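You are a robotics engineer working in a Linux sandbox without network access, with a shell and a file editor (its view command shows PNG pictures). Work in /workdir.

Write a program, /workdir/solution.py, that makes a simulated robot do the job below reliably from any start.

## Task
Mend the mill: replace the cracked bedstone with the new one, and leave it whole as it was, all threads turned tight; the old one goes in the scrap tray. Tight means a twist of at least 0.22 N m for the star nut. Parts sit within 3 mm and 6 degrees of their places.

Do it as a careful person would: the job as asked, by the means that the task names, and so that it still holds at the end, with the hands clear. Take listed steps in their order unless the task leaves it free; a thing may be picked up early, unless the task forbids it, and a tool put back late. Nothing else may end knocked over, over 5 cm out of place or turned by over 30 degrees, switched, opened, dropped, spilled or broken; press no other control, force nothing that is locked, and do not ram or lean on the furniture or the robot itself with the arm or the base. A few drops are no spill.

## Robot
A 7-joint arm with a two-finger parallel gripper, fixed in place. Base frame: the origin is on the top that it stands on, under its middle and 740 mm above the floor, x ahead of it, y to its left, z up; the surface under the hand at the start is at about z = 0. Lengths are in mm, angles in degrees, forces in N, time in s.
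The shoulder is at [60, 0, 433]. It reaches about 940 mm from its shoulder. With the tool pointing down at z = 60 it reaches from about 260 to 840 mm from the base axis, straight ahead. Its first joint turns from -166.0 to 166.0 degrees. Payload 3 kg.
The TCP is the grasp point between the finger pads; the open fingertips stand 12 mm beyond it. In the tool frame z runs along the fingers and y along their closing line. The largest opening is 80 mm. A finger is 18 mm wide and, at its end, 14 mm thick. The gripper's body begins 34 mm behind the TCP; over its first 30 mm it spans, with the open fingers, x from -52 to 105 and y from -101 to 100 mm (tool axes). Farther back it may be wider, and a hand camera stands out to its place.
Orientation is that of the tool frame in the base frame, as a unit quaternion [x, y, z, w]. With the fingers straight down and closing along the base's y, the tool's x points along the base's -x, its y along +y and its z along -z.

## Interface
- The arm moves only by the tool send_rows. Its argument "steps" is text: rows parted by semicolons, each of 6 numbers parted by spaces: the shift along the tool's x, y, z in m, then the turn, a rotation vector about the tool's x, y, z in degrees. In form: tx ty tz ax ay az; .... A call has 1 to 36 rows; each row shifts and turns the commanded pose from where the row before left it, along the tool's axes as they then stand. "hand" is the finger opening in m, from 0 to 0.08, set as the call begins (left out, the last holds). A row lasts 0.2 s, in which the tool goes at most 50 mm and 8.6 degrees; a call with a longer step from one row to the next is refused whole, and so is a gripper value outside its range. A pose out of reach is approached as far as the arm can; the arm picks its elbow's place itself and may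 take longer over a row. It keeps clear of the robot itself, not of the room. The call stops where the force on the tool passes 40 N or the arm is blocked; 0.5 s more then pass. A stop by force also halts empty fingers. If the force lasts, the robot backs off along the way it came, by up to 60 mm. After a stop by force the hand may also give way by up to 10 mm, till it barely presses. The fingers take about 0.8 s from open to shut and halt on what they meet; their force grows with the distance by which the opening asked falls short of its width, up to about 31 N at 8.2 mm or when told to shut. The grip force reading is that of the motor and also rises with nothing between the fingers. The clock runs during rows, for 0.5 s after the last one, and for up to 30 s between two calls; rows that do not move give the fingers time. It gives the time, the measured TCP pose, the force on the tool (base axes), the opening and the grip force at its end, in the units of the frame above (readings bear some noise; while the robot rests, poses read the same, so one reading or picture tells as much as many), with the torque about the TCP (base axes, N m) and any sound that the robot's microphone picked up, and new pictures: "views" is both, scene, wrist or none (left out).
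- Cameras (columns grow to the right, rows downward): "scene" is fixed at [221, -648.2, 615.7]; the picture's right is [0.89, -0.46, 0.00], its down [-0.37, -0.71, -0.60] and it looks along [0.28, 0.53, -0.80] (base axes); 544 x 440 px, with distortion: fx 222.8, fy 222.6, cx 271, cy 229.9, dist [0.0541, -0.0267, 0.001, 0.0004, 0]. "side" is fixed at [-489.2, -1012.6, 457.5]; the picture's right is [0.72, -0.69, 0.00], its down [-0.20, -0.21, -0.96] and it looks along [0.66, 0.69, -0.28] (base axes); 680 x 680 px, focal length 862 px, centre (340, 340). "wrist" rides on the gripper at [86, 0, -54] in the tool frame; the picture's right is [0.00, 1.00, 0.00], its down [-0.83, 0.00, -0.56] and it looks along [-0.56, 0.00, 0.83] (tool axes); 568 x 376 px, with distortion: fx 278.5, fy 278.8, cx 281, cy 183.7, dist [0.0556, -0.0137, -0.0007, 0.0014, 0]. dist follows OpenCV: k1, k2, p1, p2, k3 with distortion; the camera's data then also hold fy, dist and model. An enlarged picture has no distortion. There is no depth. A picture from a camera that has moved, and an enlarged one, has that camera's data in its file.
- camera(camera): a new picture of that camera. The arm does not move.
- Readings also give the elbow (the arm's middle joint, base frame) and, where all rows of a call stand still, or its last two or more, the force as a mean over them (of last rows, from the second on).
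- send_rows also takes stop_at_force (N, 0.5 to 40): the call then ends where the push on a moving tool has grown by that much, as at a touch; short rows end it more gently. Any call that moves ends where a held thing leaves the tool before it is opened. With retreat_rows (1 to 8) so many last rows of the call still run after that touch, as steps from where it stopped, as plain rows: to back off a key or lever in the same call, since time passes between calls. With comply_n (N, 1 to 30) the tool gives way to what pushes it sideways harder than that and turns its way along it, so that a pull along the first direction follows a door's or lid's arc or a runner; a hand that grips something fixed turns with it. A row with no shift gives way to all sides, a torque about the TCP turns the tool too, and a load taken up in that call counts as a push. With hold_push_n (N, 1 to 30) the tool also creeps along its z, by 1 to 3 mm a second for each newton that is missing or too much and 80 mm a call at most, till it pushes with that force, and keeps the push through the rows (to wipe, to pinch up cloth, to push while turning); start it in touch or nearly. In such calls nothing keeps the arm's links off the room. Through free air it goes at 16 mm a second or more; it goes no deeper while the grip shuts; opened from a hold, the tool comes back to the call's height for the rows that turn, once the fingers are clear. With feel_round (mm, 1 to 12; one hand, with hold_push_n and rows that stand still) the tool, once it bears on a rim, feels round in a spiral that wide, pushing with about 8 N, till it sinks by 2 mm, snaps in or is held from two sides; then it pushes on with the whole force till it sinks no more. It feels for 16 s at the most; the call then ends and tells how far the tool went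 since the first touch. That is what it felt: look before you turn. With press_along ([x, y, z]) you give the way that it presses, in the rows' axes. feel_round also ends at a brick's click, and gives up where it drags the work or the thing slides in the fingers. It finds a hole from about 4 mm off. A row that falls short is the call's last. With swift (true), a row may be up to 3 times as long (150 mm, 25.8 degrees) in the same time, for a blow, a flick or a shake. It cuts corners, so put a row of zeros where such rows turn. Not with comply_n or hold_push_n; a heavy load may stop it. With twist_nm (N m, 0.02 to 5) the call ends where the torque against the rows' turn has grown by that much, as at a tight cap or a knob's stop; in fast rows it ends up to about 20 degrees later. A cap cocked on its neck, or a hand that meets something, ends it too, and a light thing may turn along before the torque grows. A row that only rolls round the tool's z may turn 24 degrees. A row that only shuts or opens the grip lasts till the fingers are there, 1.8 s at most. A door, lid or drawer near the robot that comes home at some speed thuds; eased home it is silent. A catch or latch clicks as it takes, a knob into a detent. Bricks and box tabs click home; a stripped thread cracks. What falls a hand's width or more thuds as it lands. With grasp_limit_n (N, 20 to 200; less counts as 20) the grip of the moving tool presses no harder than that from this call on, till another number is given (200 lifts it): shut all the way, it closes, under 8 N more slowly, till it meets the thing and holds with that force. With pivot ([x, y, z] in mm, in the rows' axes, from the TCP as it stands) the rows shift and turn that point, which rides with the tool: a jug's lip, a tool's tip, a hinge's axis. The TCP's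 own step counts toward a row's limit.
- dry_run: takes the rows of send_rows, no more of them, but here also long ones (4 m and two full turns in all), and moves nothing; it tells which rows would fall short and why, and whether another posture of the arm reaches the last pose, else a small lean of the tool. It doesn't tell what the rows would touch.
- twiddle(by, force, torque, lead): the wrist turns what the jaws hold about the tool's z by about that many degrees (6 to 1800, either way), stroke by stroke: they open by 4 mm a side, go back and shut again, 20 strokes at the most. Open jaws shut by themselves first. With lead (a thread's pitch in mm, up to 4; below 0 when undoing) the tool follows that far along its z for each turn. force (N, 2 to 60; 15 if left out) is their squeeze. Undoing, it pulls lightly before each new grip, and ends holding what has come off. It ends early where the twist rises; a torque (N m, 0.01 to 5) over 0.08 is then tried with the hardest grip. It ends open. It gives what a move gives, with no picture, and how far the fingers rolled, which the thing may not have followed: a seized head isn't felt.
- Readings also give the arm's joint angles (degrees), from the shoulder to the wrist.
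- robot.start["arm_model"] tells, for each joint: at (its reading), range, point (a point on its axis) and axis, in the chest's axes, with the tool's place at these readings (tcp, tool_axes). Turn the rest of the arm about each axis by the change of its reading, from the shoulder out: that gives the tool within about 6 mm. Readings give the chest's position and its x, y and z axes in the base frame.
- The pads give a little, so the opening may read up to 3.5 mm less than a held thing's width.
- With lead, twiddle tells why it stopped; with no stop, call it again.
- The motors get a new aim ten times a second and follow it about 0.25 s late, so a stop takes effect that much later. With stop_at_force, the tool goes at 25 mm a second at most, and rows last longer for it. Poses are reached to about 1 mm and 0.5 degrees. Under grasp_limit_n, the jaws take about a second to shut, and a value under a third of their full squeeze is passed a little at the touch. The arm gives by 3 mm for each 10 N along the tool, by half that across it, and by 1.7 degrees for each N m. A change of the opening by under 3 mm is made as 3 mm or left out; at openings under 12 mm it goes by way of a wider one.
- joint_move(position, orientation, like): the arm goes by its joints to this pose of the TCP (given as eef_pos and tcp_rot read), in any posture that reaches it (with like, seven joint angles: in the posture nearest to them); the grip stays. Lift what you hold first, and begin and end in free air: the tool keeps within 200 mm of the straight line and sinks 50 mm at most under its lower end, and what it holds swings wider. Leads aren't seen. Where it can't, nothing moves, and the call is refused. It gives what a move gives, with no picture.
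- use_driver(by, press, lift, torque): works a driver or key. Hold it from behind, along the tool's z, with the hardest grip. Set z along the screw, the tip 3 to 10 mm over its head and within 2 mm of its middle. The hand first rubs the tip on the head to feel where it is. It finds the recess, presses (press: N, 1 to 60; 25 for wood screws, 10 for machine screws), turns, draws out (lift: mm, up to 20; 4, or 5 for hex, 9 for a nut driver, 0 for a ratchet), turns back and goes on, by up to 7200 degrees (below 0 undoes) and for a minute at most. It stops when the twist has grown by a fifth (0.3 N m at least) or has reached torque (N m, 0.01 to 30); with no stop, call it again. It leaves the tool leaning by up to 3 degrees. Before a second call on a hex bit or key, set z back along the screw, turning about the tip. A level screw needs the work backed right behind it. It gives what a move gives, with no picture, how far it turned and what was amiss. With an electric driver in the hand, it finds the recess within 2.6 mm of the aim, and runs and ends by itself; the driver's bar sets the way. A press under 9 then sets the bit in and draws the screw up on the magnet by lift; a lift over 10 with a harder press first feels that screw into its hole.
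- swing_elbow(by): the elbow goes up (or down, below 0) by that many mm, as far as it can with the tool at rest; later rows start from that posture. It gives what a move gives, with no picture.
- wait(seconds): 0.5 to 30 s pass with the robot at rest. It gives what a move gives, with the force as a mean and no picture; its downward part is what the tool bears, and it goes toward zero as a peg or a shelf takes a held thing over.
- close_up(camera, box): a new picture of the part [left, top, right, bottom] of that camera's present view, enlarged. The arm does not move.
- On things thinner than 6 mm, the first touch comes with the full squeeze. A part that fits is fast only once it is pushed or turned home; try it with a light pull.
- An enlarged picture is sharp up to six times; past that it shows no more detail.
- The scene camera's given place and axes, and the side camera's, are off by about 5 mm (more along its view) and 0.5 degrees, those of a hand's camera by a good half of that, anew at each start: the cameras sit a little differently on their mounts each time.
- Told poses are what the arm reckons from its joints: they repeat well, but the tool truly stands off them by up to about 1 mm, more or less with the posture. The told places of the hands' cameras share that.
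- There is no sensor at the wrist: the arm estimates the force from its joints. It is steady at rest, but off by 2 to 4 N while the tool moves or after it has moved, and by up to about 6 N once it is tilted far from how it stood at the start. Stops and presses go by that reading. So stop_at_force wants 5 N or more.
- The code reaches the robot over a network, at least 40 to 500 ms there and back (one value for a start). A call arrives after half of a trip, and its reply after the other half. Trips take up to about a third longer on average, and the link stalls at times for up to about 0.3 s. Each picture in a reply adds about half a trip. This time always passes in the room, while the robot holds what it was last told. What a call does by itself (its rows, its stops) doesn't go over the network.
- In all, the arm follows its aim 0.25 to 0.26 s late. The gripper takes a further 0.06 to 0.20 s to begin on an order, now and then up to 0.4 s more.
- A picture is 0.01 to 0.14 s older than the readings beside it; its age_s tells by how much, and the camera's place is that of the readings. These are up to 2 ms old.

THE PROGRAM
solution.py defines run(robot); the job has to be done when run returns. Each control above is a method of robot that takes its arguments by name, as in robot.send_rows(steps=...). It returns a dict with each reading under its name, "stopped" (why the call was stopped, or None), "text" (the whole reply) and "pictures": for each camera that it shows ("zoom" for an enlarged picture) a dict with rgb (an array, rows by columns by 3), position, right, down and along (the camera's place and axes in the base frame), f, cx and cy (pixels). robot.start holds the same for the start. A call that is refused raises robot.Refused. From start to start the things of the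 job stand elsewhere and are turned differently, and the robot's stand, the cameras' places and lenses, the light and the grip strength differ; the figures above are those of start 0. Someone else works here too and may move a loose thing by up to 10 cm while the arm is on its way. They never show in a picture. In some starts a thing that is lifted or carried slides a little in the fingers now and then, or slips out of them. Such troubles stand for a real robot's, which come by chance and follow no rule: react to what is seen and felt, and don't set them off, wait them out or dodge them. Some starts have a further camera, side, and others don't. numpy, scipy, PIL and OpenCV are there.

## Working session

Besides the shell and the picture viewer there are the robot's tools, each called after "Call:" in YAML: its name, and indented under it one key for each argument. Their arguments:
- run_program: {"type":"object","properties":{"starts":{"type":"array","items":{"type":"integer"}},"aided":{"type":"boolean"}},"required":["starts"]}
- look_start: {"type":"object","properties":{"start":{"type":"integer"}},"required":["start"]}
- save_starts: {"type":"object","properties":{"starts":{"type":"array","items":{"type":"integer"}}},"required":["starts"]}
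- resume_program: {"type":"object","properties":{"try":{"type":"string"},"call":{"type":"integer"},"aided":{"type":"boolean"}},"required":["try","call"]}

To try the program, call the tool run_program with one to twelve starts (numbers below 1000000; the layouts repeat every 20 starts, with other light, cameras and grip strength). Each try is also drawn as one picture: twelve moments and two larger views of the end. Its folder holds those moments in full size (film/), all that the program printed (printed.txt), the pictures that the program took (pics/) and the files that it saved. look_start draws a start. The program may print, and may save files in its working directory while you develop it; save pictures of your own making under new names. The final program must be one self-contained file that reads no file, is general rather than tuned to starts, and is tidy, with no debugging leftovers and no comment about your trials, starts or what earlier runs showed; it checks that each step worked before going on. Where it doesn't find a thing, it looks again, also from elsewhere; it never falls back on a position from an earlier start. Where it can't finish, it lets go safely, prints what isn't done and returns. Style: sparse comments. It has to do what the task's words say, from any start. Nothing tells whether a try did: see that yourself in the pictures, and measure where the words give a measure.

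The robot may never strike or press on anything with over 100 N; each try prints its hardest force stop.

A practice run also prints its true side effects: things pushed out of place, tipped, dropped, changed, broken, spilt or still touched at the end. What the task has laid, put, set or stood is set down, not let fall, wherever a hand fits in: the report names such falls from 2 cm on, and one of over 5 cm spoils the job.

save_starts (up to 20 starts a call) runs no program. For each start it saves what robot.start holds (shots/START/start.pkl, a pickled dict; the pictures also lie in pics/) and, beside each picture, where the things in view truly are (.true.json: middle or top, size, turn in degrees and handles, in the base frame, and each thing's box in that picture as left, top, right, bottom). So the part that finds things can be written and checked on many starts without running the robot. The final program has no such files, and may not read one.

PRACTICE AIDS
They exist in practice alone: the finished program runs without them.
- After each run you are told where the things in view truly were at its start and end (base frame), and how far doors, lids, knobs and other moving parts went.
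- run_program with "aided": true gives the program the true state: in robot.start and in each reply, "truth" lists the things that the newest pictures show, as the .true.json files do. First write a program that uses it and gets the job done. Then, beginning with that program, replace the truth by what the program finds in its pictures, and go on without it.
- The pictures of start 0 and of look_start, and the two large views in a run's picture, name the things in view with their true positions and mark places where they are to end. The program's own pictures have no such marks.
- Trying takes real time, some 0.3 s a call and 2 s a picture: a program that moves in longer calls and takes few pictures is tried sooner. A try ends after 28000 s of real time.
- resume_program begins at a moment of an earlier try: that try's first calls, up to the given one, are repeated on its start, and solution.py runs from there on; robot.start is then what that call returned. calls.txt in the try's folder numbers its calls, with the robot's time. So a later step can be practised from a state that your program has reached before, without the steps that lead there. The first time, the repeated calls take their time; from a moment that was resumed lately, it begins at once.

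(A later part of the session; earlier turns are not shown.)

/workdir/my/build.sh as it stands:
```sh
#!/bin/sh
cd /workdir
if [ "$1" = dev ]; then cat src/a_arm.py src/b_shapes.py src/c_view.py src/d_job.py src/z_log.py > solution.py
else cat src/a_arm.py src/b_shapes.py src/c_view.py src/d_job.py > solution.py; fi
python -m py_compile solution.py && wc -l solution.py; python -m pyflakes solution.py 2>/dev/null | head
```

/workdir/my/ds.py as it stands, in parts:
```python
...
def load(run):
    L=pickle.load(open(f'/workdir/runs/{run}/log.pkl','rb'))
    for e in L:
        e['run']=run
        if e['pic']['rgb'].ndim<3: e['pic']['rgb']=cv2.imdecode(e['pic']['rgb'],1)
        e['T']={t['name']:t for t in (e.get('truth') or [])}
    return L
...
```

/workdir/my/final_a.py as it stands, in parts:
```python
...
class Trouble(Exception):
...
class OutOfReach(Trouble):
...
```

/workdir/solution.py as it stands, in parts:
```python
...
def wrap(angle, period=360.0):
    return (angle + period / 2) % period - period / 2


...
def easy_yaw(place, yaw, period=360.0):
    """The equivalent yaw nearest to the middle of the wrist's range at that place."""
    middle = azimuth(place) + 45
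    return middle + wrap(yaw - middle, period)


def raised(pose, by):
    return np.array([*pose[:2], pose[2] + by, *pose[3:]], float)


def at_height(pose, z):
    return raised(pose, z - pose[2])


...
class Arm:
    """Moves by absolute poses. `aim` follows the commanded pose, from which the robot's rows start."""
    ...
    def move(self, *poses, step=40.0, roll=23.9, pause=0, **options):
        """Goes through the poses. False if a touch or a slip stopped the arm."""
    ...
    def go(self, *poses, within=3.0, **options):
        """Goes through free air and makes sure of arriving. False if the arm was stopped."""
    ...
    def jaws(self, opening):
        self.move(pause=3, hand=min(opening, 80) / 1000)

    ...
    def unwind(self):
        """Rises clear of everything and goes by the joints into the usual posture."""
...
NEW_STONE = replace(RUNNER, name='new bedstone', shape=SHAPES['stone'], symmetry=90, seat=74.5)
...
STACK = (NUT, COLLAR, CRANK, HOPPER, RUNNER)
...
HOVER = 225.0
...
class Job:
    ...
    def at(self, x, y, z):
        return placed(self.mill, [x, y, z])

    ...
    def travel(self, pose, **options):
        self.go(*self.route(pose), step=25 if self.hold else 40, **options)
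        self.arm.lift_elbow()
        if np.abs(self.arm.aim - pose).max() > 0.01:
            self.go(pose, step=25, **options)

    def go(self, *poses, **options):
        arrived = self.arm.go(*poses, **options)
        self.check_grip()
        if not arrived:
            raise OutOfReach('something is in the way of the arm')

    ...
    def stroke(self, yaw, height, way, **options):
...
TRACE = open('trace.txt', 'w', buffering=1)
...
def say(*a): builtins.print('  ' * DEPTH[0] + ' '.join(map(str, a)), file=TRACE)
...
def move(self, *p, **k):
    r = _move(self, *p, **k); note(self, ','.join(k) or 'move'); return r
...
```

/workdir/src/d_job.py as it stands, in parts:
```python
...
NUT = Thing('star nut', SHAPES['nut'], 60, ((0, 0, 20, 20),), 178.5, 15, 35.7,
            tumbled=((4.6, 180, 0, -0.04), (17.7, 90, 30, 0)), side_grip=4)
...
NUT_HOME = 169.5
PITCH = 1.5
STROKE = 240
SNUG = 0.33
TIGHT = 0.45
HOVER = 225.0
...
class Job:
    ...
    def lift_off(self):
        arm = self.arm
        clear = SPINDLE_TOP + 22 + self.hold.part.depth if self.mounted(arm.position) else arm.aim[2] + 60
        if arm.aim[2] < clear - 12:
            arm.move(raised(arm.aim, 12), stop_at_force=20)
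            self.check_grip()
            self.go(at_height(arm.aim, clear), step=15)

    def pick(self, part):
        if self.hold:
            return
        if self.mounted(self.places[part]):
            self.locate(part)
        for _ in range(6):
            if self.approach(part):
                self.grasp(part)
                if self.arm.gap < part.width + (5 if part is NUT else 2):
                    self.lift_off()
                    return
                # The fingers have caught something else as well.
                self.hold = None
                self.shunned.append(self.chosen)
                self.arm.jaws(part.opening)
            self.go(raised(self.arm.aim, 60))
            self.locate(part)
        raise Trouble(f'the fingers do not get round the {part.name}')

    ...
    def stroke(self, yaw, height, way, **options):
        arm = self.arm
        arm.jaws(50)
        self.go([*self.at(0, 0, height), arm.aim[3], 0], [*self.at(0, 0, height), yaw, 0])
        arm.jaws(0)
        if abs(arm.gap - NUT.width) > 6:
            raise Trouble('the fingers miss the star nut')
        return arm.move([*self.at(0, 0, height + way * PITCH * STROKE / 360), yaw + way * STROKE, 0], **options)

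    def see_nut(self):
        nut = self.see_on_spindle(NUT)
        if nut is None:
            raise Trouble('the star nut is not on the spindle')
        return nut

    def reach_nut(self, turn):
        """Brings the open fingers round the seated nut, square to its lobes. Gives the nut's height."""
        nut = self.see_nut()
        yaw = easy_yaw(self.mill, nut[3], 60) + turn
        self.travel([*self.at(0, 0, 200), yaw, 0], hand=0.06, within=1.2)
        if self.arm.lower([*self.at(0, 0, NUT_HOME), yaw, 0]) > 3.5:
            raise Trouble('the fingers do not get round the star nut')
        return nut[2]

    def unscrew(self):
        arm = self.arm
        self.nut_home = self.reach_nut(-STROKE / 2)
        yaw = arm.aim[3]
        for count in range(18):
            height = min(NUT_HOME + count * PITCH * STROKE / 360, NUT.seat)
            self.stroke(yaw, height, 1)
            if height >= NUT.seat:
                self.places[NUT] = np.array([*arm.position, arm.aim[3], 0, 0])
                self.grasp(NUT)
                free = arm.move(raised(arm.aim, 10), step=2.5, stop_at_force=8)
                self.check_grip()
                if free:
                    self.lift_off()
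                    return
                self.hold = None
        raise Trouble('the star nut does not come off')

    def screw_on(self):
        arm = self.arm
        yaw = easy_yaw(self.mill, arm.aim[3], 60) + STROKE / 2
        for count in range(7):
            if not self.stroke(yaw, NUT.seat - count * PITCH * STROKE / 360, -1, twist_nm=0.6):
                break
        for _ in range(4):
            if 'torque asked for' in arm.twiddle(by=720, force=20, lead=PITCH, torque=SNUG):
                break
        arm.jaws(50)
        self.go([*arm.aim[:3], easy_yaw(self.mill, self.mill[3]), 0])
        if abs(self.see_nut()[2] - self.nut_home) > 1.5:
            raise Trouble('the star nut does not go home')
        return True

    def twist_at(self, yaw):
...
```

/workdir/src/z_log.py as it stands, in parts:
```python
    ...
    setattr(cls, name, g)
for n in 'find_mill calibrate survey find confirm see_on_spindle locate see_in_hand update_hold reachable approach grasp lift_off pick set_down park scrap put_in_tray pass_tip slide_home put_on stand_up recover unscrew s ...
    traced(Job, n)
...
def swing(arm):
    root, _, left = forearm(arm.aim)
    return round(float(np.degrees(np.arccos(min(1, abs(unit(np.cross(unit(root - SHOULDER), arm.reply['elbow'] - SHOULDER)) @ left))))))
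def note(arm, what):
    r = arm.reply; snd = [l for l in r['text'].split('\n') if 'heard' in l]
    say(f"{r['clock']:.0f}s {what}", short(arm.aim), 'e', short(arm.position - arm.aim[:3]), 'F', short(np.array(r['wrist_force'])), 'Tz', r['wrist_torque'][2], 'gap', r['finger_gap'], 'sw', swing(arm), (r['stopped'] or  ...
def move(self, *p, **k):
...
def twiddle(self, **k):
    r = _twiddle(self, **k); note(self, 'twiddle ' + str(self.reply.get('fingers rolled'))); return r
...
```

```bash
cd /workdir; my/build.sh >/dev/null; for r in runs/043_start* runs/044_start*; do echo "== $r $(grep -m1 '< survey' $r/trace.txt | cut -c1-60)"; sed -n '/> screw_on/,/< screw_on/p' $r/trace.txt | grep -E 'twist_nm|twiddle' | sed -E 's/.*(twist_nm|twiddle [0-9.]+) \[[^]]*\] e (\[[^]]*\]) F (\[[^]]*\]).*/\3/' | tr '\n' ' '; echo; done; python3 - <<'EOF'
import pickle,glob
s=pickle.load(open(sorted(glob.glob('/workdir/shots/*/start.pkl'))[0],'rb'))
for j in s['arm_model']['joints']: print(j)
EOF
```

```text
== runs/043_start300 < survey True [158.6,-349.7,0.0,-89.9,0.0,0.0][2.3,-2.0,4.7,
[-3.2,-0.9,1.2] [-1.1,-1.3,0.5] [-1.1,-2.8,-0.1] [-0.7,-2.5,-0.7] [-2.8,-3.9,-0.1] [1.3,-3.9,-0.9] [-3.3,-1.1,4.5] [1.4,1.1,0.9] 
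== runs/043_start301 < survey True [499.1,158.4,0.0,0.2,0.0,0.0][-0.8,-1.8,-2.7,0
[-2.6,0.8,-2.0] [-2.9,0.7,-1.1] [-3.9,0.8,0.0] [-3.6,0.5,-0.1] [-5.0,0.4,-0.5] [-2.9,-0.9,-0.4] [-3.9,2.2,0.3] [-2.8,-0.1,-0.6] 
== runs/043_start302 < survey True [550.5,108.5,0.0,0.0,0.0,0.0][-1.2,1.0,4.2,-0.
[-5.0,2.3,2.4] [-5.1,0.9,1.7] [-4.9,1.5,0.5] [-3.6,0.9,1.3] [-3.3,0.1,-0.2] [-4.9,2.5,0.4] [-7.9,1.9,0.2] [0.3,-0.5,0.1] 
== runs/043_start303 < survey True [399.8,257.7,0.0,-0.0,0.0,0.0][-1.3,0.6,6.2,0.
[-1.4,-0.3,1.1] [-0.8,-0.9,1.8] [0.7,-1.4,1.0] [-0.4,0.9,1.3] [-1.7,-0.9,1.6] [-0.1,-2.1,1.2] [0.1,-0.6,-0.3] [0.2,-1.2,0.7] 
== runs/043_start304 < survey True [450.2,58.1,0.0,0.1,0.0,0.0][-1.0,-1.0,3.2,0.1
[4.0,1.2,-1.2] [4.2,3.1,-0.6] [4.3,0.9,-0.4] [4.0,-0.8,0.3] [3.7,-2.6,0.3] [2.2,3.3,-1.1] [4.2,-0.7,0.0] [-0.8,1.7,-1.3] 
== runs/043_start305 < survey True [465.5,-312.4,0.0,-44.9,0.0,0.0][3.0,1.7,-3.6,
[0.8,-0.6,-0.6] [-0.1,0.5,0.4] [0.8,-0.9,0.8] [0.6,-1.1,0.8] [0.5,-0.3,-0.1] [0.3,-0.9,0.0] [0.2,0.1,0.0] [0.4,-0.9,-0.4] 
== runs/043_start306 < survey True [549.9,158.2,0.0,0.1,0.0,0.0][1.9,-1.2,-2.5,0.
[-4.2,1.0,-0.6] [-2.2,1.0,0.4] [-2.0,0.8,-0.5] [-0.9,1.0,-0.3] [-1.0,1.3,-0.6] [-3.1,1.9,0.4] [-1.0,3.1,-0.6] [-0.7,0.7,-0.8] 
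== runs/043_start307 < survey True [449.9,59.0,0.0,0.0,0.0,0.0][0.1,-4.5,5.0,0.7,
[2.6,-1.2,1.3] [1.9,-1.8,0.5] [1.8,-2.7,0.6] [0.4,-1.5,1.2] [2.6,-2.2,1.2] [3.6,-1.7,1.5] [1.4,-2.4,2.1] [-0.8,0.0,0.5] 
== runs/043_start308 < survey True [499.6,158.4,0.0,0.1,0.0,0.0][-0.3,2.7,-0.3,0.
[4.0,-5.5,-0.9] [5.4,-5.7,-1.6] [1.7,-5.4,-1.4] [2.8,-5.5,0.0] [2.1,-4.4,-0.5] [2.9,-3.0,0.4] [4.3,-3.5,-1.1] [0.4,-2.2,-0.9] 
== runs/043_start309 < survey True [450.8,107.4,0.0,0.1,0.0,0.0][-0.4,-0.1,-2.0,0
[-4.7,6.2,-1.1] [-4.0,7.5,-1.3] [-6.9,7.3,-2.4] [-3.7,6.1,-1.1] [-2.5,3.6,-2.1] [-3.3,6.6,-1.8] [-3.2,9.5,-0.2] [-1.0,-0.8,-1.8] 
== runs/043_start310 < survey True [499.4,158.8,0.0,-0.1,0.0,0.0][0.7,0.2,-2.8,0.
[-2.2,1.4,1.1] [-3.7,1.4,0.5] [-3.3,-0.7,0.1] [-3.1,1.1,-0.3] [-3.4,-0.7,1.4] [-2.6,-2.0,1.7] [-2.6,0.8,1.8] [0.8,1.9,-0.1] 
== runs/043_start311 < survey True [350.0,207.9,0.0,-0.0,0.0,0.0][3.1,-1.7,5.4,-0
[1.6,-2.5,4.8] [1.4,-1.6,2.3] [2.2,0.3,2.5] [2.3,-0.9,3.5] [2.4,-0.9,1.8] [1.8,-4.2,3.6] [-0.9,-0.6,8.1] [-2.4,-3.3,2.6] 
== runs/044_start312 < survey True [500.1,57.8,0.0,0.1,0.0,0.0][-1.2,-0.1,2.3,0.3
[-2.5,3.1,-0.4] [-4.2,1.5,0.9] [-0.4,3.6,1.5] [-4.5,2.3,2.1] [-1.0,1.4,1.3] [-3.0,1.9,1.0] [-5.2,3.8,2.4] [-1.3,0.6,-0.1] 
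== runs/044_start313 < survey True [170.7,323.8,0.0,45.0,0.0,0.0][1.6,-3.3,3.8,0.
[3.3,-1.9,1.8] [4.0,-2.0,2.1] [5.2,-2.3,-0.1] [3.1,-2.9,1.4] [5.1,-1.7,1.3] [5.1,-1.1,0.4] [4.1,-2.0,1.0] [1.9,0.5,-1.3] 
== runs/044_start314 < survey True [350.0,107.3,0.0,-0.0,0.0,0.0][0.4,2.1,-0.6,0.
[-4.3,3.6,1.1] [-3.4,2.3,-0.6] [-3.6,2.3,-0.7] [-3.6,2.6,-0.3] [-5.2,2.5,0.6] [-5.2,4.2,3.0] [-4.1,3.5,0.7] [-1.2,0.6,-1.0] 
== runs/044_start315 < survey True [450.1,158.9,0.0,-0.0,0.0,0.0][1.9,-2.9,-4.3,0
[-4.6,-2.0,0.7] [-2.5,-0.1,0.8] [-3.4,-1.2,0.3] [-1.2,-1.4,1.5] [-2.1,-1.8,0.6] [-2.2,-1.9,-2.7] [-0.7,-2.5,-1.6] [2.1,1.0,-2.0] 
== runs/044_start316 < survey True [500.6,-277.4,0.0,-45.0,0.0,0.0][-0.2,-3.2,2.6
[2.0,5.6,0.3] [3.6,2.4,-1.0] [3.4,4.8,-1.1] [4.7,5.2,-1.6] [3.2,6.5,-0.6] [4.8,6.2,0.1] [3.5,4.6,0.1] [1.6,1.7,0.1] 
== runs/044_start317 < survey True [430.5,-65.1,0.0,-45.0,0.0,0.0][-0.4,-0.4,5.0,
[1.9,-0.1,1.1] [2.1,0.9,-0.1] [0.4,-0.6,4.8] [1.2,3.0,1.0] [-2.2,1.0,6.2] [-1.2,0.4,4.3] [-2.7,1.2,4.2] [0.6,0.4,1.2] 
== runs/044_start318 < survey True [429.9,-206.7,0.0,-45.0,0.0,0.0][-0.5,2.1,1.6,
[0.7,5.7,-0.7] [-1.1,3.3,1.7] [1.7,6.3,1.7] [0.3,6.3,2.4] [-0.9,3.7,0.3] [1.6,4.9,1.0] [-0.2,3.3,1.4] [0.5,1.9,0.6] 
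== runs/044_start319 < survey True [449.6,158.2,0.0,0.1,0.0,0.0][2.1,0.8,3.5,0.1,
[-4.4,1.9,-1.7] [-3.6,1.9,-2.4] [-3.7,2.0,-1.3] [-2.5,2.1,-1.1] [-1.9,-0.2,-1.8] [-2.4,2.3,-1.5] [-3.3,1.7,0.0] [1.1,0.7,-1.2] 
== runs/044_start333 < survey True [171.0,323.6,0.0,44.9,0.0,0.0][1.6,-1.5,0.4,0.
[-2.6,4.3,-0.2] [-2.5,2.3,0.5] [-0.1,0.8,-0.3] [1.3,-0.5,0.5] [-2.6,0.6,2.4] [-0.8,0.1,0.5] [0.3,3.9,-0.9] [-0.8,0.3,0.6] 
== runs/044_start335 < survey True [449.9,158.2,0.0,-0.0,0.0,0.0][-0.9,1.7,-2.4,0
[0.8,0.4,-0.6] [-0.2,0.6,-0.7] [-0.3,0.8,0.4] [-0.7,0.8,0.0] [0.3,1.4,-1.1] [0.7,0.8,0.5] [0.1,1.1,0.3] [-0.2,1.5,-1.5] 
== runs/044_start338 < survey True [429.1,-206.0,0.0,-44.9,0.0,0.0][0.9,-0.1,-1.6
[1.7,0.5,1.7] [1.3,2.0,2.7] [0.4,1.9,2.1] [0.4,0.1,1.2] [1.6,-1.9,2.6] [0.7,0.4,1.6] [-0.1,0.5,2.3] [0.5,0.1,2.8] 
== runs/044_start339 < survey True [450.3,158.5,0.0,0.1,0.0,0.0][0.1,-3.4,6.1,0.3
[-2.3,3.3,-0.2] [-1.8,3.5,1.0] [-0.8,2.4,-0.7] [-3.2,2.8,-0.6] [-2.3,2.2,-1.5] [-2.1,3.7,0.0] [-3.0,2.6,0.1] [-0.4,0.0,0.0] Traceback (most recent call last):
  File "<stdin>", line 3, in <module>
KeyError: 'joints'
```

```bash
cd /workdir; sed -n '/> put_on/,$p' runs/044_start313/trace.txt | tail -130 | sed -n '1,75p' | cut -c1-170
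```

```text
  704s stop_at_force [170.7,323.8,175.5,125.4,0.0] e [-0.2,0.4,-0.2] F [0.9,-0.6,1.6] Tz -0.02 gap 59.7 sw 2 
  705s step,stop_at_force [170.7,323.8,169.5,125.4,0.0] e [-0.2,-0.1,-0.4] F [0.5,-0.1,1.2] Tz 0.02 gap 59.7 sw 3 
  > twist_at 121.43
    706s pause [170.7,323.8,169.5,121.4,0.0] e [-0.2,-0.0,-0.1] F [2.0,-0.5,0.8] Tz 0.14 gap 59.7 sw 3 
  < twist_at 0.14 
  > twist_at 119.43
    707s pause [170.7,323.8,169.5,119.4,0.0] e [-0.2,-0.0,-0.2] F [0.5,-0.8,-0.1] Tz 0.05 gap 59.7 sw 3 
  < twist_at 0.05 
  > twist_at 118.43
    708s pause [170.7,323.8,169.5,118.4,0.0] e [-0.2,-0.0,-0.3] F [1.5,-0.8,1.3] Tz 0.12 gap 59.7 sw 3 
  < twist_at 0.12 
  > twist_at 117.43
    710s pause [170.7,323.8,169.5,117.4,0.0] e [-0.2,-0.0,-0.3] F [2.0,0.7,1.2] Tz 0.14 gap 59.7 sw 3 
  < twist_at 0.14 
  711s pause,hand [170.7,323.8,169.5,117.4,0.0] e [0.1,0.2,-0.3] F [6.3,6.4,-1.4] Tz -0.05 gap 35.7 sw 3 
  > twist_at 116.43
    712s pause [170.7,323.8,169.5,116.4,0.0] e [0.2,0.2,-0.3] F [-0.4,-3.2,8.1] Tz 0.04 gap 35.7 sw 3 
  < twist_at 0.04 
  > twist_at 115.43
    714s pause [170.7,323.8,169.5,115.4,0.0] e [0.2,0.2,-0.3] F [4.2,2.3,0.5] Tz 0.07 gap 35.7 sw 3 
  < twist_at 0.07 
  > twist_at 114.43
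    715s pause [170.7,323.8,169.5,114.4,0.0] e [0.2,0.1,-0.3] F [3.4,2.1,0.7] Tz 0.18 gap 35.7 sw 3 
  < twist_at 0.18 
  > twist_at 113.43
    716s pause [170.7,323.8,169.5,113.4,0.0] e [0.2,0.2,-0.3] F [0.6,2.2,0.7] Tz 0.15 gap 35.7 sw 3 
  < twist_at 0.15 
  > twist_at 112.43
    718s pause [170.7,323.8,169.5,112.4,0.0] e [0.2,0.2,-0.3] F [1.6,1.2,0.2] Tz 0.3 gap 35.7 sw 3 
  < twist_at 0.30 
  > twist_at 111.43
    719s pause [170.7,323.8,169.5,111.4,0.0] e [0.2,0.2,-0.3] F [1.3,-2.2,2.6] Tz 0.29 gap 35.7 sw 3 
  < twist_at 0.29 
  > twist_at 110.43
    721s pause [170.7,323.8,169.5,110.4,0.0] e [0.2,0.2,-0.3] F [1.9,1.2,0.2] Tz 0.26 gap 35.7 sw 3 
  < twist_at 0.26 
  > twist_at 109.43
    722s pause [170.7,323.8,169.5,109.4,0.0] e [0.2,0.2,-0.3] F [2.1,-0.2,-0.2] Tz 0.32 gap 35.7 sw 3 
  < twist_at 0.32 
  > twist_at 108.43
    723s pause [170.7,323.8,169.5,108.4,0.0] e [0.2,0.2,-0.3] F [3.4,2.1,-6.0] Tz 0.02 gap 35.7 sw 3 
  < twist_at 0.02 
  > twist_at 107.43
    724s pause [170.7,323.8,169.5,107.4,0.0] e [0.2,0.2,-0.3] F [1.1,1.2,-2.1] Tz 0.1 gap 35.7 sw 3 
  < twist_at 0.10 
  > twist_at 106.43
    725s pause [170.7,323.8,169.5,106.4,0.0] e [0.2,0.2,-0.3] F [2.5,0.2,0.0] Tz 0.32 gap 35.7 sw 3 
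  < twist_at 0.32 
  > twist_at 105.43
    727s pause [170.7,323.8,169.5,105.4,0.0] e [0.2,0.2,-0.3] F [0.7,-1.0,1.2] Tz 0.11 gap 35.7 sw 3 
  < twist_at 0.11 
  > twist_at 104.43
    728s pause [170.7,323.8,169.5,104.4,0.0] e [0.2,0.2,-0.3] F [3.4,-0.4,0.6] Tz 0.17 gap 35.7 sw 3 
  < twist_at 0.17 
  > twist_at 103.43
    729s pause [170.7,323.8,169.5,103.4,0.0] e [0.2,0.2,-0.3] F [3.0,0.4,0.9] Tz 0.14 gap 35.7 sw 3 
  < twist_at 0.14 
  > twist_at 102.43
    730s pause [170.7,323.8,169.5,102.4,0.0] e [0.2,0.2,-0.3] F [2.1,1.1,0.2] Tz 0.33 gap 35.7 sw 3 
  < twist_at 0.33 
  > twist_at 101.43
    731s pause [170.7,323.8,169.5,101.4,0.0] e [0.2,0.2,-0.2] F [3.5,2.4,-0.4] Tz 0.37 gap 35.7 sw 3 
  < twist_at 0.37 
  > twist_at 100.43
    733s pause [170.7,323.8,169.5,100.4,0.0] e [0.2,0.2,-0.2] F [-0.6,-0.4,1.5] Tz -0.11 gap 35.7 sw 3 
  < twist_at -0.11 
  > twist_at 99.43
    734s pause [170.7,323.8,169.5,99.4,0.0] e [0.2,0.2,-0.1] F [0.2,0.3,0.8] Tz -0.04 gap 35.7 sw 3 
  < twist_at -0.04 
  > twist_at 98.43
    735s pause [170.7,323.8,169.5,98.4,0.0] e [0.2,0.2,-0.1] F [-1.1,0.6,1.4] Tz 0.06 gap 35.7 sw 3 
  < twist_at 0.06 
  > twist_at 97.43
    736s pause [170.7,323.8,169.5,97.4,0.0] e [0.2,0.2,0.0] F [-1.6,0.0,1.0] Tz 0.05 gap 35.7 sw 3 
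  < twist_at 0.05 
```

```bash
cd /workdir; for r in 044_start313 044_start333 043_start311; do echo == $r; sed -n '/> screw_on/,/< screw_on/p' runs/$r/trace.txt | cut -c1-150 | head -34; done; python3 - <<'EOF'
import pickle,glob
s=pickle.load(open(sorted(glob.glob('/workdir/shots/*/start.pkl'))[0],'rb'))
print(s['arm_model'])
EOF
```

```text
== 044_start313
> screw_on
  576s pause,hand [170.7,323.8,225.0,45.0,0.0] e [-0.2,-0.1,0.0] F [0.7,0.9,-1.2] Tz -0.11 gap 49.8 sw 5 
  579s move [170.7,323.8,178.5,225.0,0.0] e [-0.8,0.7,-0.1] F [1.6,-0.6,-0.2] Tz -0.01 gap 49.8 sw 5 
  580s pause,hand [170.7,323.8,178.5,225.0,0.0] e [0.1,-0.1,0.1] F [1.8,-4.1,8.4] Tz 0.0 gap 35.7 sw 5 
  583s twist_nm [170.7,323.8,177.5,-15.0,0.0] e [0.4,-0.2,-0.1] F [3.3,-1.9,1.8] Tz -0.09 gap 35.7 sw 2 
  585s pause,hand [170.7,323.8,177.5,-15.0,0.0] e [0.4,-0.2,-0.1] F [0.7,0.3,0.6] Tz -0.08 gap 49.8 sw 2 
  588s move [170.7,323.8,177.5,225.0,0.0] e [-0.1,0.1,-0.6] F [1.2,-0.9,-0.4] Tz -0.02 gap 49.8 sw 6 
  589s pause,hand [170.7,323.8,177.5,225.0,0.0] e [0.3,0.1,0.2] F [0.9,-5.7,10.0] Tz -0.07 gap 35.7 sw 6 
  592s twist_nm [170.7,323.8,176.5,-15.0,0.0] e [0.4,-0.0,0.5] F [4.0,-2.0,2.1] Tz -0.02 gap 35.7 sw 2 
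  594s pause,hand [170.7,323.8,176.5,-15.0,0.0] e [0.4,-0.0,0.5] F [0.8,0.6,-0.5] Tz 0.0 gap 49.8 sw 2 
  596s move [170.7,323.8,176.5,225.0,0.0] e [-0.2,-0.0,-0.2] F [0.7,1.3,-1.2] Tz 0.0 gap 49.8 sw 8 
  598s pause,hand [170.7,323.8,176.5,225.0,0.0] e [0.1,-0.4,-0.3] F [2.4,0.3,0.1] Tz -0.05 gap 35.7 sw 8 
  601s twist_nm [170.7,323.8,175.5,-15.0,0.0] e [0.6,-0.2,-0.4] F [5.2,-2.3,-0.1] Tz -0.1 gap 35.7 sw 2 
  603s pause,hand [170.7,323.8,175.5,-15.0,0.0] e [0.6,-0.2,-0.4] F [0.2,-0.7,0.3] Tz -0.07 gap 49.8 sw 2 
  605s move [170.7,323.8,175.5,225.0,0.0] e [-0.5,0.6,-0.2] F [0.6,-0.6,-0.7] Tz -0.16 gap 49.8 sw 11 
  607s pause,hand [170.7,323.8,175.5,225.0,0.0] e [0.1,-0.2,-0.3] F [2.7,-2.1,0.2] Tz -0.1 gap 35.7 sw 11 
  610s twist_nm [170.7,323.8,174.5,-15.0,0.0] e [0.5,0.1,-0.2] F [3.1,-2.9,1.4] Tz 0.01 gap 35.7 sw 2 
  611s pause,hand [170.7,323.8,174.5,-15.0,0.0] e [-0.6,0.3,-0.2] F [0.9,-1.2,-0.9] Tz 0.02 gap 49.8 sw 2 
  614s move [170.7,323.8,174.5,225.0,0.0] e [-0.5,0.4,-0.4] F [0.9,-0.6,0.8] Tz -0.06 gap 49.8 sw 11 
  616s pause,hand [170.7,323.8,174.5,225.0,0.0] e [0.4,-0.1,-0.7] F [4.0,-2.0,1.2] Tz 0.05 gap 35.7 sw 11 
  618s twist_nm [170.7,323.8,173.5,-15.0,0.0] e [0.3,-0.2,-0.4] F [5.1,-1.7,1.3] Tz 0.09 gap 35.7 sw 2 
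  621s pause,hand [170.7,323.8,173.5,-15.0,0.0] e [0.4,-0.2,-0.4] F [0.9,0.0,1.2] Tz 0.08 gap 49.8 sw 2 
  624s move [170.7,323.8,173.5,225.0,0.0] e [-0.3,0.7,-0.3] F [0.9,-0.4,-0.1] Tz -0.03 gap 49.8 sw 11 
  625s pause,hand [170.7,323.8,173.5,225.0,0.0] e [0.6,0.3,-0.3] F [3.5,-1.5,0.7] Tz 0.0 gap 35.7 sw 11 
  628s twist_nm [170.7,323.8,172.5,-15.0,0.0] e [0.3,-0.0,0.0] F [5.1,-1.1,0.4] Tz -0.05 gap 35.7 sw 2 
  630s pause,hand [170.7,323.8,172.5,-15.0,0.0] e [0.3,-0.0,-0.1] F [0.3,0.6,0.7] Tz -0.04 gap 49.8 sw 2 
  633s move [170.7,323.8,172.5,225.0,0.0] e [-0.8,0.8,-0.9] F [1.1,-1.0,0.0] Tz -0.04 gap 49.8 sw 12 
  634s pause,hand [170.7,323.8,172.5,225.0,0.0] e [0.4,-0.1,-1.0] F [2.8,2.1,0.8] Tz -0.02 gap 35.7 sw 12 
  637s twist_nm [170.7,323.8,171.5,-15.0,0.0] e [0.5,-0.0,-1.0] F [4.1,-2.0,1.0] Tz -0.07 gap 35.7 sw 2 
  693s twiddle 456.0 [171.0,324.0,177.2,116.0,-0.1] e [0.0,0.0,0.0] F [1.9,0.5,-1.3] Tz -0.03 gap 54.7 sw 4 the twist at the wrist rose to the torque 
  695s pause,hand [171.0,324.0,177.2,116.0,-0.1] e [0.0,0.0,0.0] F [2.1,0.5,-1.3] Tz -0.03 gap 49.8 sw 4 
  697s move [171.0,324.0,177.2,45.0,0.0] e [-0.3,-0.1,0.4] F [1.1,0.2,-1.1] Tz -0.06 gap 49.8 sw 3 
< screw_on True 
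== 044_start333
> screw_on
  622s pause,hand [171.0,323.6,225.0,44.9,0.0] e [-0.1,-0.3,0.3] F [-0.6,0.0,-1.8] Tz -0.22 gap 49.4 sw 19 
  625s move [171.0,323.6,178.5,224.9,0.0] e [0.3,-0.3,0.1] F [-0.6,2.1,-1.8] Tz -0.12 gap 49.4 sw 3 
  627s pause,hand [171.0,323.6,178.5,224.9,0.0] e [0.3,0.4,0.5] F [-0.9,1.3,0.8] Tz -0.16 gap 35.5 sw 3 
  630s twist_nm [171.0,323.6,177.5,-15.1,0.0] e [0.0,0.5,0.3] F [-2.6,4.3,-0.2] Tz 0.02 gap 35.5 sw 16 
  632s pause,hand [171.0,323.6,177.5,-15.1,0.0] e [0.5,-0.6,0.3] F [-1.1,0.6,0.3] Tz -0.05 gap 49.4 sw 16 
  634s move [171.0,323.6,177.5,224.9,0.0] e [0.0,-0.0,0.7] F [-2.0,1.2,0.0] Tz -0.09 gap 49.4 sw 3 
  636s pause,hand [171.0,323.6,177.5,224.9,0.0] e [0.0,-0.1,0.1] F [-5.5,-1.1,1.1] Tz -0.04 gap 35.8 sw 3 
  639s twist_nm [171.0,323.6,176.5,-15.1,0.0] e [0.6,-0.0,0.1] F [-2.5,2.3,0.5] Tz -0.1 gap 35.6 sw 22 
  640s pause,hand [171.0,323.6,176.5,-15.1,0.0] e [0.6,-0.0,0.1] F [-1.5,2.3,0.2] Tz -0.09 gap 49.6 sw 22 
  643s move [171.0,323.6,176.5,224.9,0.0] e [0.6,-0.4,0.2] F [-0.5,2.1,-1.2] Tz 0.05 gap 49.6 sw 4 
  644s pause,hand [171.0,323.6,176.5,224.9,0.0] e [0.2,-0.0,0.2] F [-1.7,0.9,0.2] Tz -0.21 gap 35.6 sw 4 
  647s twist_nm [171.0,323.6,175.5,-15.1,0.0] e [0.3,0.3,0.2] F [-0.1,0.8,-0.3] Tz -0.32 gap 35.6 sw 21 
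  649s pause,hand [171.0,323.6,175.5,-15.1,0.0] e [0.3,0.3,0.2] F [0.0,1.0,-1.1] Tz -0.3 gap 49.6 sw 21 
  652s move [171.0,323.6,175.5,224.9,0.0] e [0.2,-0.5,-0.1] F [0.2,1.1,-0.8] Tz -0.02 gap 49.6 sw 4 
  653s pause,hand [171.0,323.6,175.5,224.9,0.0] e [0.0,0.1,0.1] F [0.5,0.3,0.7] Tz -0.09 gap 35.6 sw 4 
  656s twist_nm [171.0,323.6,174.5,-15.1,0.0] e [0.3,0.4,0.2] F [1.3,-0.5,0.5] Tz -0.3 gap 35.6 sw 26 
  658s pause,hand [171.0,323.6,174.5,-15.1,0.0] e [0.3,0.4,0.2] F [0.1,0.0,0.3] Tz -0.3 gap 49.4 sw 26 
  661s move [171.0,323.6,174.5,224.9,0.0] e [0.1,-0.0,0.4] F [-0.9,0.6,-1.8] Tz -0.1 gap 49.4 sw 4 
  662s pause,hand [171.0,323.6,174.5,224.9,0.0] e [-0.2,0.3,0.4] F [-0.7,1.6,-2.0] Tz -0.14 gap 35.6 sw 4 
  665s twist_nm [171.0,323.6,173.5,-15.1,0.0] e [0.5,0.3,0.6] F [-2.6,0.6,2.4] Tz 0.01 gap 35.8 sw 26 
  667s pause,hand [171.0,323.6,173.5,-15.1,0.0] e [0.5,0.3,0.6] F [-1.6,1.8,-1.7] Tz 0.0 gap 49.6 sw 26 
  670s move [171.0,323.6,173.5,224.9,0.0] e [0.2,-0.2,0.4] F [-1.6,1.3,0.7] Tz -0.06 gap 49.6 sw 5 
  671s pause,hand [171.0,323.6,173.5,224.9,0.0] e [0.0,0.1,0.4] F [-1.5,0.7,1.6] Tz -0.18 gap 35.8 sw 5 
  674s twist_nm [171.0,323.6,172.5,-15.1,0.0] e [0.6,0.2,0.2] F [-0.8,0.1,0.5] Tz 0.1 gap 35.8 sw 26 
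  676s pause,hand [171.0,323.6,172.5,-15.1,0.0] e [0.6,0.2,0.2] F [-0.6,0.6,-0.6] Tz 0.04 gap 49.7 sw 26 
  679s move [171.0,323.6,172.5,224.9,0.0] e [0.5,0.1,0.1] F [-1.0,1.4,0.1] Tz -0.17 gap 49.7 sw 5 
  680s pause,hand [171.0,323.6,172.5,224.9,0.0] e [0.4,0.4,0.1] F [-1.6,-1.6,12.1] Tz -0.18 gap 35.6 sw 5 
  684s twist_nm [171.0,323.6,171.5,-15.1,0.0] e [0.1,0.2,0.3] F [0.3,3.9,-0.9] Tz -0.22 gap 35.6 sw 26 
  739s twiddle 471.0 [171.4,324.3,172.2,87.9,0.2] e [0.0,0.0,0.0] F [-0.8,0.3,0.6] Tz -0.05 gap 54.6 sw 9 the twist at the wrist rose to the torque as
  740s pause,hand [171.4,324.3,172.2,87.9,0.2] e [0.0,0.0,0.0] F [-0.7,0.3,0.6] Tz -0.05 gap 49.6 sw 9 
  742s move [171.4,324.3,172.2,44.9,0.0] e [-0.1,-0.1,-0.3] F [-0.9,0.7,-0.2] Tz 0.05 gap 49.6 sw 14 
< screw_on True 
== 043_start311
> screw_on
  695s pause,hand [350.0,207.9,225.0,-0.0,0.0] e [-0.1,0.3,-0.5] F [0.7,-3.4,1.4] Tz 0.12 gap 49.7 sw 13 
  699s move [350.0,207.9,178.5,180.0,0.0] e [-0.4,0.3,0.5] F [0.7,-1.5,3.4] Tz 0.07 gap 49.7 sw 35 
  700s pause,hand [350.0,207.9,178.5,180.0,0.0] e [-0.5,0.2,0.2] F [0.5,-2.3,4.0] Tz 0.05 gap 35.7 sw 35 
  704s twist_nm [350.0,207.9,177.5,-60.0,0.0] e [0.4,-0.3,0.2] F [1.6,-2.5,4.8] Tz 0.12 gap 35.7 sw 5 
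  706s pause,hand [350.0,207.9,177.5,-60.0,0.0] e [0.4,-0.3,0.2] F [0.0,-2.8,2.4] Tz 0.12 gap 49.7 sw 5 
  709s move [350.0,207.9,177.5,180.0,0.0] e [-0.4,0.1,0.0] F [-1.0,-2.4,2.4] Tz 0.17 gap 49.7 sw 32 
  711s pause,hand [350.0,207.9,177.5,180.0,0.0] e [-0.5,0.2,-0.1] F [-1.4,-2.4,2.1] Tz 0.19 gap 35.7 sw 32 
  714s twist_nm [350.0,207.9,176.5,-60.0,0.0] e [0.5,-0.6,-0.2] F [1.4,-1.6,2.3] Tz 0.17 gap 35.3 sw 5 
  716s pause,hand [350.0,207.9,176.5,-60.0,0.0] e [-0.4,0.6,-0.3] F [-0.8,-2.9,1.1] Tz 0.23 gap 49.3 sw 5 
  719s move [350.0,207.9,176.5,180.0,0.0] e [-0.6,-0.2,0.5] F [-0.1,-2.0,1.1] Tz -0.04 gap 49.3 sw 32 
  721s pause,hand [350.0,207.9,176.5,180.0,0.0] e [-0.4,-0.1,0.1] F [0.5,-3.3,3.2] Tz 0.0 gap 35.7 sw 32 
  724s twist_nm [350.0,207.9,175.5,-60.0,0.0] e [0.4,-0.6,0.3] F [2.2,0.3,2.5] Tz -0.04 gap 35.7 sw 5 
  726s pause,hand [350.0,207.9,175.5,-60.0,0.0] e [-0.5,-0.4,0.1] F [0.8,-2.6,-0.2] Tz 0.08 gap 49.7 sw 5 
  729s move [350.0,207.9,175.5,180.0,0.0] e [-0.1,-0.8,-0.7] F [-1.1,-0.6,1.7] Tz 0.25 gap 49.7 sw 33 
  730s pause,hand [350.0,207.9,175.5,180.0,0.0] e [-0.3,-0.3,-0.6] F [-2.2,-0.4,2.0] Tz 0.27 gap 35.7 sw 33 
  734s twist_nm [350.0,207.9,174.5,-60.0,0.0] e [0.2,-0.2,-0.4] F [2.3,-0.9,3.5] Tz 0.02 gap 35.7 sw 6 
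  735s pause,hand [350.0,207.9,174.5,-60.0,0.0] e [-0.8,-0.2,-0.5] F [0.5,-2.3,3.0] Tz 0.06 gap 49.7 sw 6 
  738s move [350.0,207.9,174.5,180.0,0.0] e [-0.5,-0.2,-0.6] F [-0.9,-2.2,1.4] Tz 0.08 gap 49.7 sw 33 
  740s pause,hand [350.0,207.9,174.5,180.0,0.0] e [-0.5,0.1,-0.3] F [-0.6,-2.4,1.8] Tz 0.07 gap 35.3 sw 33 
  743s twist_nm [350.0,207.9,173.5,-60.0,0.0] e [0.3,-0.3,-0.2] F [2.4,-0.9,1.8] Tz 0.1 gap 35.3 sw 6 
  745s pause,hand [350.0,207.9,173.5,-60.0,0.0] e [-0.8,-0.4,-0.3] F [-0.6,-1.6,2.6] Tz 0.14 gap 49.3 sw 6 
  748s move [350.0,207.9,173.5,180.0,0.0] e [-0.3,-0.0,-0.4] F [0.4,-0.3,1.6] Tz 0.11 gap 49.3 sw 32 
  750s pause,hand [350.0,207.9,173.5,180.0,0.0] e [-0.3,-0.0,-0.7] F [-1.0,-1.4,2.2] Tz 0.13 gap 35.7 sw 32 
  753s twist_nm [350.0,207.9,172.5,-60.0,0.0] e [0.3,-0.1,-0.4] F [1.8,-4.2,3.6] Tz 0.14 gap 35.7 sw 6 
  755s pause,hand [350.0,207.9,172.5,-60.0,0.0] e [0.3,-0.1,-0.5] F [-1.1,-2.6,3.7] Tz 0.11 gap 49.7 sw 6 
  758s move [350.0,207.9,172.5,180.0,0.0] e [-0.2,0.1,-0.9] F [-0.3,-3.2,0.8] Tz 0.26 gap 49.7 sw 30 
  760s pause,hand [350.0,207.9,172.5,180.0,0.0] e [-0.5,-0.0,-1.1] F [-0.6,-2.1,2.0] Tz 0.24 gap 35.7 sw 30 
  763s twist_nm [350.0,207.9,171.5,-60.0,0.0] e [0.5,-0.3,-0.8] F [-0.9,-0.6,8.1] Tz 0.13 gap 35.7 sw 5 
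  811s twiddle 482.0 [350.7,208.6,168.6,44.7,-0.6] e [0.0,0.0,0.0] F [-2.4,-3.3,2.6] Tz 0.13 gap 54.9 sw 6 the twist at the wrist rose to the torque a
  813s pause,hand [350.7,208.6,168.6,44.7,-0.6] e [0.0,0.0,0.0] F [-2.4,-3.3,2.6] Tz 0.12 gap 50.0 sw 6 
  815s move [350.7,208.6,168.6,-0.0,0.0] e [0.2,-0.6,0.4] F [-0.4,-1.1,1.9] Tz 0.02 gap 50.0 sw 4 
< screw_on True 
{'at': [-58.03, -6.94, -0.93, 130.5, -0.15, 56.46, -58.85], 'range': [[-164.0, 164.0], [-99.0, 99.0], [-164.0, 164.0], [6.0, 174.0], [-164.0, 164.0], [-33.0, 179.0], [-209.0, 119.0]], 'point': [[60.0, 0.0, 0.0], [60.0, 0.0, 0.0], [39.8, 32.4, 313.7], [82.0, -37.8, 323.7], [270.8, -350.9, 180.1], [270.8, -350.9, 180.1], [316.2, -426.2, 73.1]], 'axis': [[0.0, 0.0, 1.0], [0.8484, 0.5294, 0.0], [-0.0639, 0.1025, 0.9927], [0.8568, 0.5157, 0.002], [0.4306, -0.7133, -0.5529], [0.856, 0.5169, -0.0002], [-0.0005, 0.0004, -1.0]], 'slides': [False, False, False, False, False, False, False], 'tcp': [316.2, -426.1, -26.9], 'tool_axes': [[-1.0, 0.0004, 0.0005], [0.0004, 1.0, 0.0004], [-0.0005, 0.0004, -1.0]]}
```

```bash
cd /workdir; cat > my/exp8.py <<'EOF'

_mv2 = Arm.move
def mv2(self, *p, **k):
    r = _mv2(self, *p, **k)
    say('        T', self.reply['wrist_torque'], 'J', self.reply['joint angles'])
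    return r
Arm.move = mv2
def run(robot):
    job = Job(robot); arm = job.arm
    job.mill = np.array([*arm.aim[:2], 0, arm.aim[3], 0, 0])
    for part in (*STACK, NEW_STONE): job.places[part] = raised(job.mill, part.seat)
    job.nut_home = 169.5
    yaw = easy_yaw(job.mill, arm.aim[3], 60) + 120
    def nut():
        arm.move(views='wrist')
        t = [t for t in arm.reply['truth'] if t['name'] == 'star nut'][0]
        say('NUT', t['centre'], t['yaw'], t.get('tilt')); return t
    def series(name, ways, **k):
        say('=====', name)
        for way in ways:
            t = nut()
            y = yaw + wrap(t['yaw'] - yaw, 60) - (240 if way > 0 else 0)
            ok = job.stroke(y, t['centre'][2] + 5.5, way, twist_nm=0.6, **k)
            print(name, way, ok, arm.reply['wrist_force'], arm.reply['joint angles'])
            arm.jaws(50)
            job.go([*job.at(0, 0, arm.aim[2]), arm.aim[3], 0])
    try:
        series('as is', [-1, -1, -1, -1, 1, 1, 1])
        series('slow', [-1, -1, -1, 1, 1, 1], roll=12)
        job.go(at_height(arm.aim, HOVER)); arm.unwind()
        job.travel([*job.at(0, 0, HOVER), yaw - 180, 0])
        series('unwound', [-1, -1, -1, 1, 1, 1])
    except Exception as e: traceback.print_exc(file=TRACE); print('FAILED', e)
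EOF
my/build.sh dev; cat my/exp8.py >> solution.py
```

```text
1474 solution.py
```

Call:
resume_program:
  try: "050_start413"
  call: 350
  aided: true

```text
start 413: the program ran to its end; ended at 821 s after 137 calls; force stops 13, the hardest at 53 N; side effects: none; picture: runs/052_start413/film.png
truly, at the start (base frame, mm): new bedstone middle [401.0, 296.0, 9.0], turned -160.0 degrees; mill hopper middle [171.0, 324.0, 92.0], turned 45.0 degrees; mill crank middle [197.0, 350.0, 132.0], turned 45.0 degrees; brass collar middle [171.0, 324.0, 150.0], turned 45.0 degrees; star nut middle [171.0, 324.0, 164.0], turned 45.0 degrees; scrap tray top [313.0, 467.0, 4.0], turned -108.0 degrees
truly, at the end (base frame, mm): runner stone middle [172.0, 324.0, 82.0], turned 45.0 degrees; mill hopper middle [171.0, 324.0, 92.0], turned 51.0 degrees; mill crank middle [197.0, 350.0, 131.0], turned 45.0 degrees; brass collar middle [171.0, 323.0, 151.0], turned 45.0 degrees; star nut middle [171.0, 324.0, 173.0], turned 179.0 degrees; cracked bedstone middle [317.0, 467.0, 13.0], turned 101.0 degrees; scrap tray top [313.0, 468.0, 4.0], turned -108.0 degrees; scrap tray middle [313.0, 468.0, 13.0], turned -108.0 degrees; leaflet middle [50.0, 610.0, 133.0], turned 37.0 degrees; peg board middle [-83.0, 169.0, 27.0], turned 45.0 degrees
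as is -1 True [6.4, 10.3, -12.3] [24.6, 3.9, 42.7, 165.7, -13.3, 11.4, 95.6]
as is -1 False [-7.8, -9.0, 24.9] [2.0, 8.5, 60.2, 164.2, -33.0, 13.2, 5.0]
as is -1 True [-2.4, 0.1, 3.7] [27.9, 3.9, 39.6, 165.6, -12.8, 11.6, 111.1]
as is -1 False [1.9, 11.2, -19.0] [5.6, 7.1, 57.9, 164.7, -27.5, 12.7, 15.3]
as is 1 True [5.0, 0.5, -0.6] [-21.4, 30.8, 76.0, 159.6, -70.6, 31.8, -134.5]
as is 1 True [-1.4, 1.1, 1.4] [-21.8, 30.5, 76.5, 159.7, -69.6, 31.8, -135.2]
as is 1 False [7.9, 6.9, -14.2] [6.1, 6.2, 58.0, 165.1, -25.8, 12.4, 15.9]
slow -1 False [0.2, 9.3, -13.3] [1.5, 7.4, 62.0, 164.6, -27.2, 13.6, 1.0]
slow -1 True [1.4, 2.4, 1.6] [29.9, 4.0, 37.6, 165.6, -13.4, 11.3, 112.6]
slow -1 False [11.6, 16.7, -39.6] [7.8, 7.3, 55.8, 164.6, -27.9, 12.8, -3.7]
slow 1 False [-4.0, 0.1, 0.9] [4.4, 8.0, 58.8, 164.2, -29.4, 13.9, -21.2]
slow 1 True [0.2, 0.0, 2.7] [-17.6, 22.1, 74.0, 160.8, -60.4, 24.6, -119.9]
slow 1 False [-4.3, -8.1, 35.1] [3.6, 6.0, 61.0, 164.9, -24.9, 13.4, -28.3]
unwound -1 True [-2.7, 0.5, 2.3] [61.4, 3.0, 8.9, 165.9, -2.7, 11.1, 76.0]
unwound -1 True [-5.6, 4.6, 1.9] [56.5, 3.3, 13.5, 165.8, -3.5, 11.1, 76.5]
unwound -1 True [-6.7, 1.5, 2.8] [53.6, 3.6, 16.0, 165.7, -5.1, 10.8, 77.8]
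unwound 1 True [-1.8, 1.4, 2.8] [18.1, 5.4, 47.5, 165.1, -20.6, 11.7, -151.8]
unwound 1 True [-0.7, -2.8, 6.3] [22.3, 4.1, 44.9, 165.7, -14.4, 11.9, -156.9]
unwound 1 True [11.1, 12.0, -29.5] [19.7, 3.8, 47.8, 165.7, -12.2, 12.2, -158.5]
```

```bash
cd /workdir; cp src/d_job.py my/d_job_a.py; python3 - <<'EOF'
p='src/d_job.py'; s=open(p).read()
def sub(a,b):
    global s
    assert s.count(a)==1,a
    s=s.replace(a,b)
sub("STROKE = 240\n","STROKE = 240\nSTROKE_RISE = PITCH * STROKE / 360\n")
sub("""        return arm.move([*self.at(0, 0, height + way * PITCH * STROKE / 360), yaw + way * STROKE, 0], **options)
""","""        whole = arm.move([*self.at(0, 0, height + way * STROKE_RISE), yaw + way * STROKE, 0], **options)
        self.check_strain()
        return whole

    def check_strain(self):
        if 'force on the tool' in (self.arm.reply['stopped'] or ''):
            self.arm.jaws(50)
            raise OutOfReach('the arm strains against the spindle')
""")
sub("""        \"\"\"Brings the open fingers round the seated nut, square to its lobes. Gives the nut's height.\"\"\"
        nut = self.see_nut()
""","""        \"\"\"Brings the open fingers round the nut, square to its lobes. Gives the height at which to grip it.\"\"\"
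        # A twisted upper arm does not keep the hand on the spindle's axis.
        if abs(self.arm.reply['joint angles'][2]) > 30:
            self.arm.unwind()
        nut = self.see_nut()
        self.nut_home = self.nut_home or nut[2]
""")
sub("""            raise Trouble('the fingers do not get round the star nut')
        return nut[2]
""","""            raise Trouble('the fingers do not get round the star nut')
        return np.clip(NUT_HOME + nut[2] - self.nut_home, NUT_HOME, NUT.seat)
""")
sub("""        self.nut_home = self.reach_nut(-STROKE / 2)
        yaw = arm.aim[3]
        for count in range(18):
            height = min(NUT_HOME + count * PITCH * STROKE / 360, NUT.seat)
""","""        first, yaw = self.reach_nut(-STROKE / 2), arm.aim[3]
        for count in range(18):
            height = min(first + count * STROKE_RISE, NUT.seat)
""")
sub("""                    self.lift_off()
                    return
                self.hold = None
        raise Trouble('the star nut does not come off')
""","""                    self.lift_off()
                    return
                self.hold, self.places[NUT][2] = None, NUT_HOME
        raise Trouble('the star nut does not come off')
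""")
sub("""        yaw = easy_yaw(self.mill, arm.aim[3], 60) + STROKE / 2
        for count in range(7):
            if not self.stroke(yaw, NUT.seat - count * PITCH * STROKE / 360, -1, twist_nm=0.6):
                break
        for _ in range(4):
            if 'torque asked for' in arm.twiddle(by=720, force=20, lead=PITCH, torque=SNUG):
                break
        arm.jaws(50)
        self.go([*arm.aim[:3], easy_yaw(self.mill, self.mill[3]), 0])
        if abs(self.see_nut()[2] - self.nut_home) > 1.5:
            raise Trouble('the star nut does not go home')
        return True
""","""        first, yaw = self.reach_nut(STROKE / 2), arm.aim[3]
        for height in np.arange(first, NUT_HOME + 2.2, -STROKE_RISE):
            if not self.stroke(yaw, height, -1, twist_nm=0.6):
                break
        for _ in range(4):
            if 'torque asked for' in arm.twiddle(by=720, force=20, lead=PITCH, torque=SNUG):
                break
            self.check_strain()
        arm.jaws(50)
        self.go([*arm.aim[:3], easy_yaw(self.mill, self.mill[3]), 0])
        return abs(self.see_nut()[2] - self.nut_home) < 1.5
""")
open(p,'w').write(s)
p='src/z_log.py'; s=open(p).read()
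sub("'sw', swing(arm),","'sw', swing(arm), 'j3', r['joint angles'][2],")
sub("unscrew screw_on tighten","unscrew reach_nut screw_on tighten")
open(p,'w').write(s)
EOF
for r in runs/043_start* runs/044_start*; do python3 - $r <<'EOF'
import sys,re
t=open(sys.argv[1]+'/trace.txt').read()
z=[float(m) for m in re.findall(r'FIT nut \[[-\d.]+,[-\d.]+,(1[67]\d\.\d),[-\d.]+,0.0,0.0\] support 0.[5-9]',t)]
print(sys.argv[1][-3:],z,end=' | ')
EOF
done; echo; grep -h "twist_nm" runs/0*/trace.txt | grep -i "stopped" | cut -c100-220 | sort | uniq -c | sort -rn | head -5; grep -n "def refine" -A25 src/c_view.py | head -40
```

```text
300 [169.5, 178.2, 169.5] | 301 [169.6, 178.7, 170.0] | 302 [169.9, 178.7, 169.8] | 303 [169.7, 178.8, 169.9] | 304 [170.1, 179.1, 170.0] | 305 [170.4, 179.7, 170.2] | 306 [170.0, 179.4, 169.9] | 307 [170.2, 179.3, 169.9] | 308 [170.0, 179.3, 170.3] | 309 [170.1, 179.0, 169.7] | 310 [170.1, 179.2, 170.0] | 311 [169.9, 179.2, 169.8] | 312 [169.3, 178.3, 169.3] | 313 [170.4, 179.4, 170.4] | 314 [169.9, 179.0, 169.9] | 315 [169.8, 179.0, 169.5] | 316 [170.0, 179.4, 170.2] | 317 [170.3, 178.9, 169.9] | 318 [169.2, 178.3, 168.6] | 319 [169.4, 178.9, 169.5] | 333 [170.4, 178.8, 170.4] | 335 [169.9, 179.2, 169.8] | 338 [170.0, 179.0, 169.9] | 339 [170.0, 179.2, 170.4] | 
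      1 sw 9 stopped in row 15: the force on the tool passed its limit at
      1 sw 9 stopped in row 13: the force on the tool passed its limit at
      1 8 stopped in row 8: the force on the tool passed its limit at 
      1 10 stopped in row 8: the force on the tool passed its limit at 
      1 .7 sw 8 stopped in row 11: the force on the tool passed its limit at
138:def refine(views, shape, pose, spread, mount_spread=np.zeros(6), reaches=(4, 3, 2)):
139-    """Least-squares fit of a pose, and of the camera's mount if it is given a spread."""
140-    first, spread = np.r_[pose, views[0].mount], np.r_[spread, mount_spread]
141-    free = np.flatnonzero(spread)
142-
143-    def unpack(q):
144-        values = first.copy()
145-        values[free] += q * spread[free]
146-        return values[:6], values[6:]
147-
148-    def misfit(q):
149-        pose, mount = unpack(q)
150-        gaps = np.concatenate([((view.project(placed(pose, points), mount) - hits) * normals).sum(1)
151-                               for view, points, normals, hits, _ in matches])
152-        weights = np.concatenate([match[4] for match in matches])
153-        return np.r_[weights * np.sign(gaps) * np.sqrt(np.log1p((gaps / 0.6) ** 2)), q]
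154-
155-    q = np.zeros(len(free))
156-    for reach in reaches:
157-        matches = []
158-        for view in views:
159-            points, pixels, normals, grooves = view.outline(shape, *unpack(q))
160-            matches.append((view, points, normals, *view.nearest_edges(pixels, normals, grooves, reach)))
161-        q = least_squares(misfit, q, max_nfev=15).x
162-    return unpack(q)
163-
```

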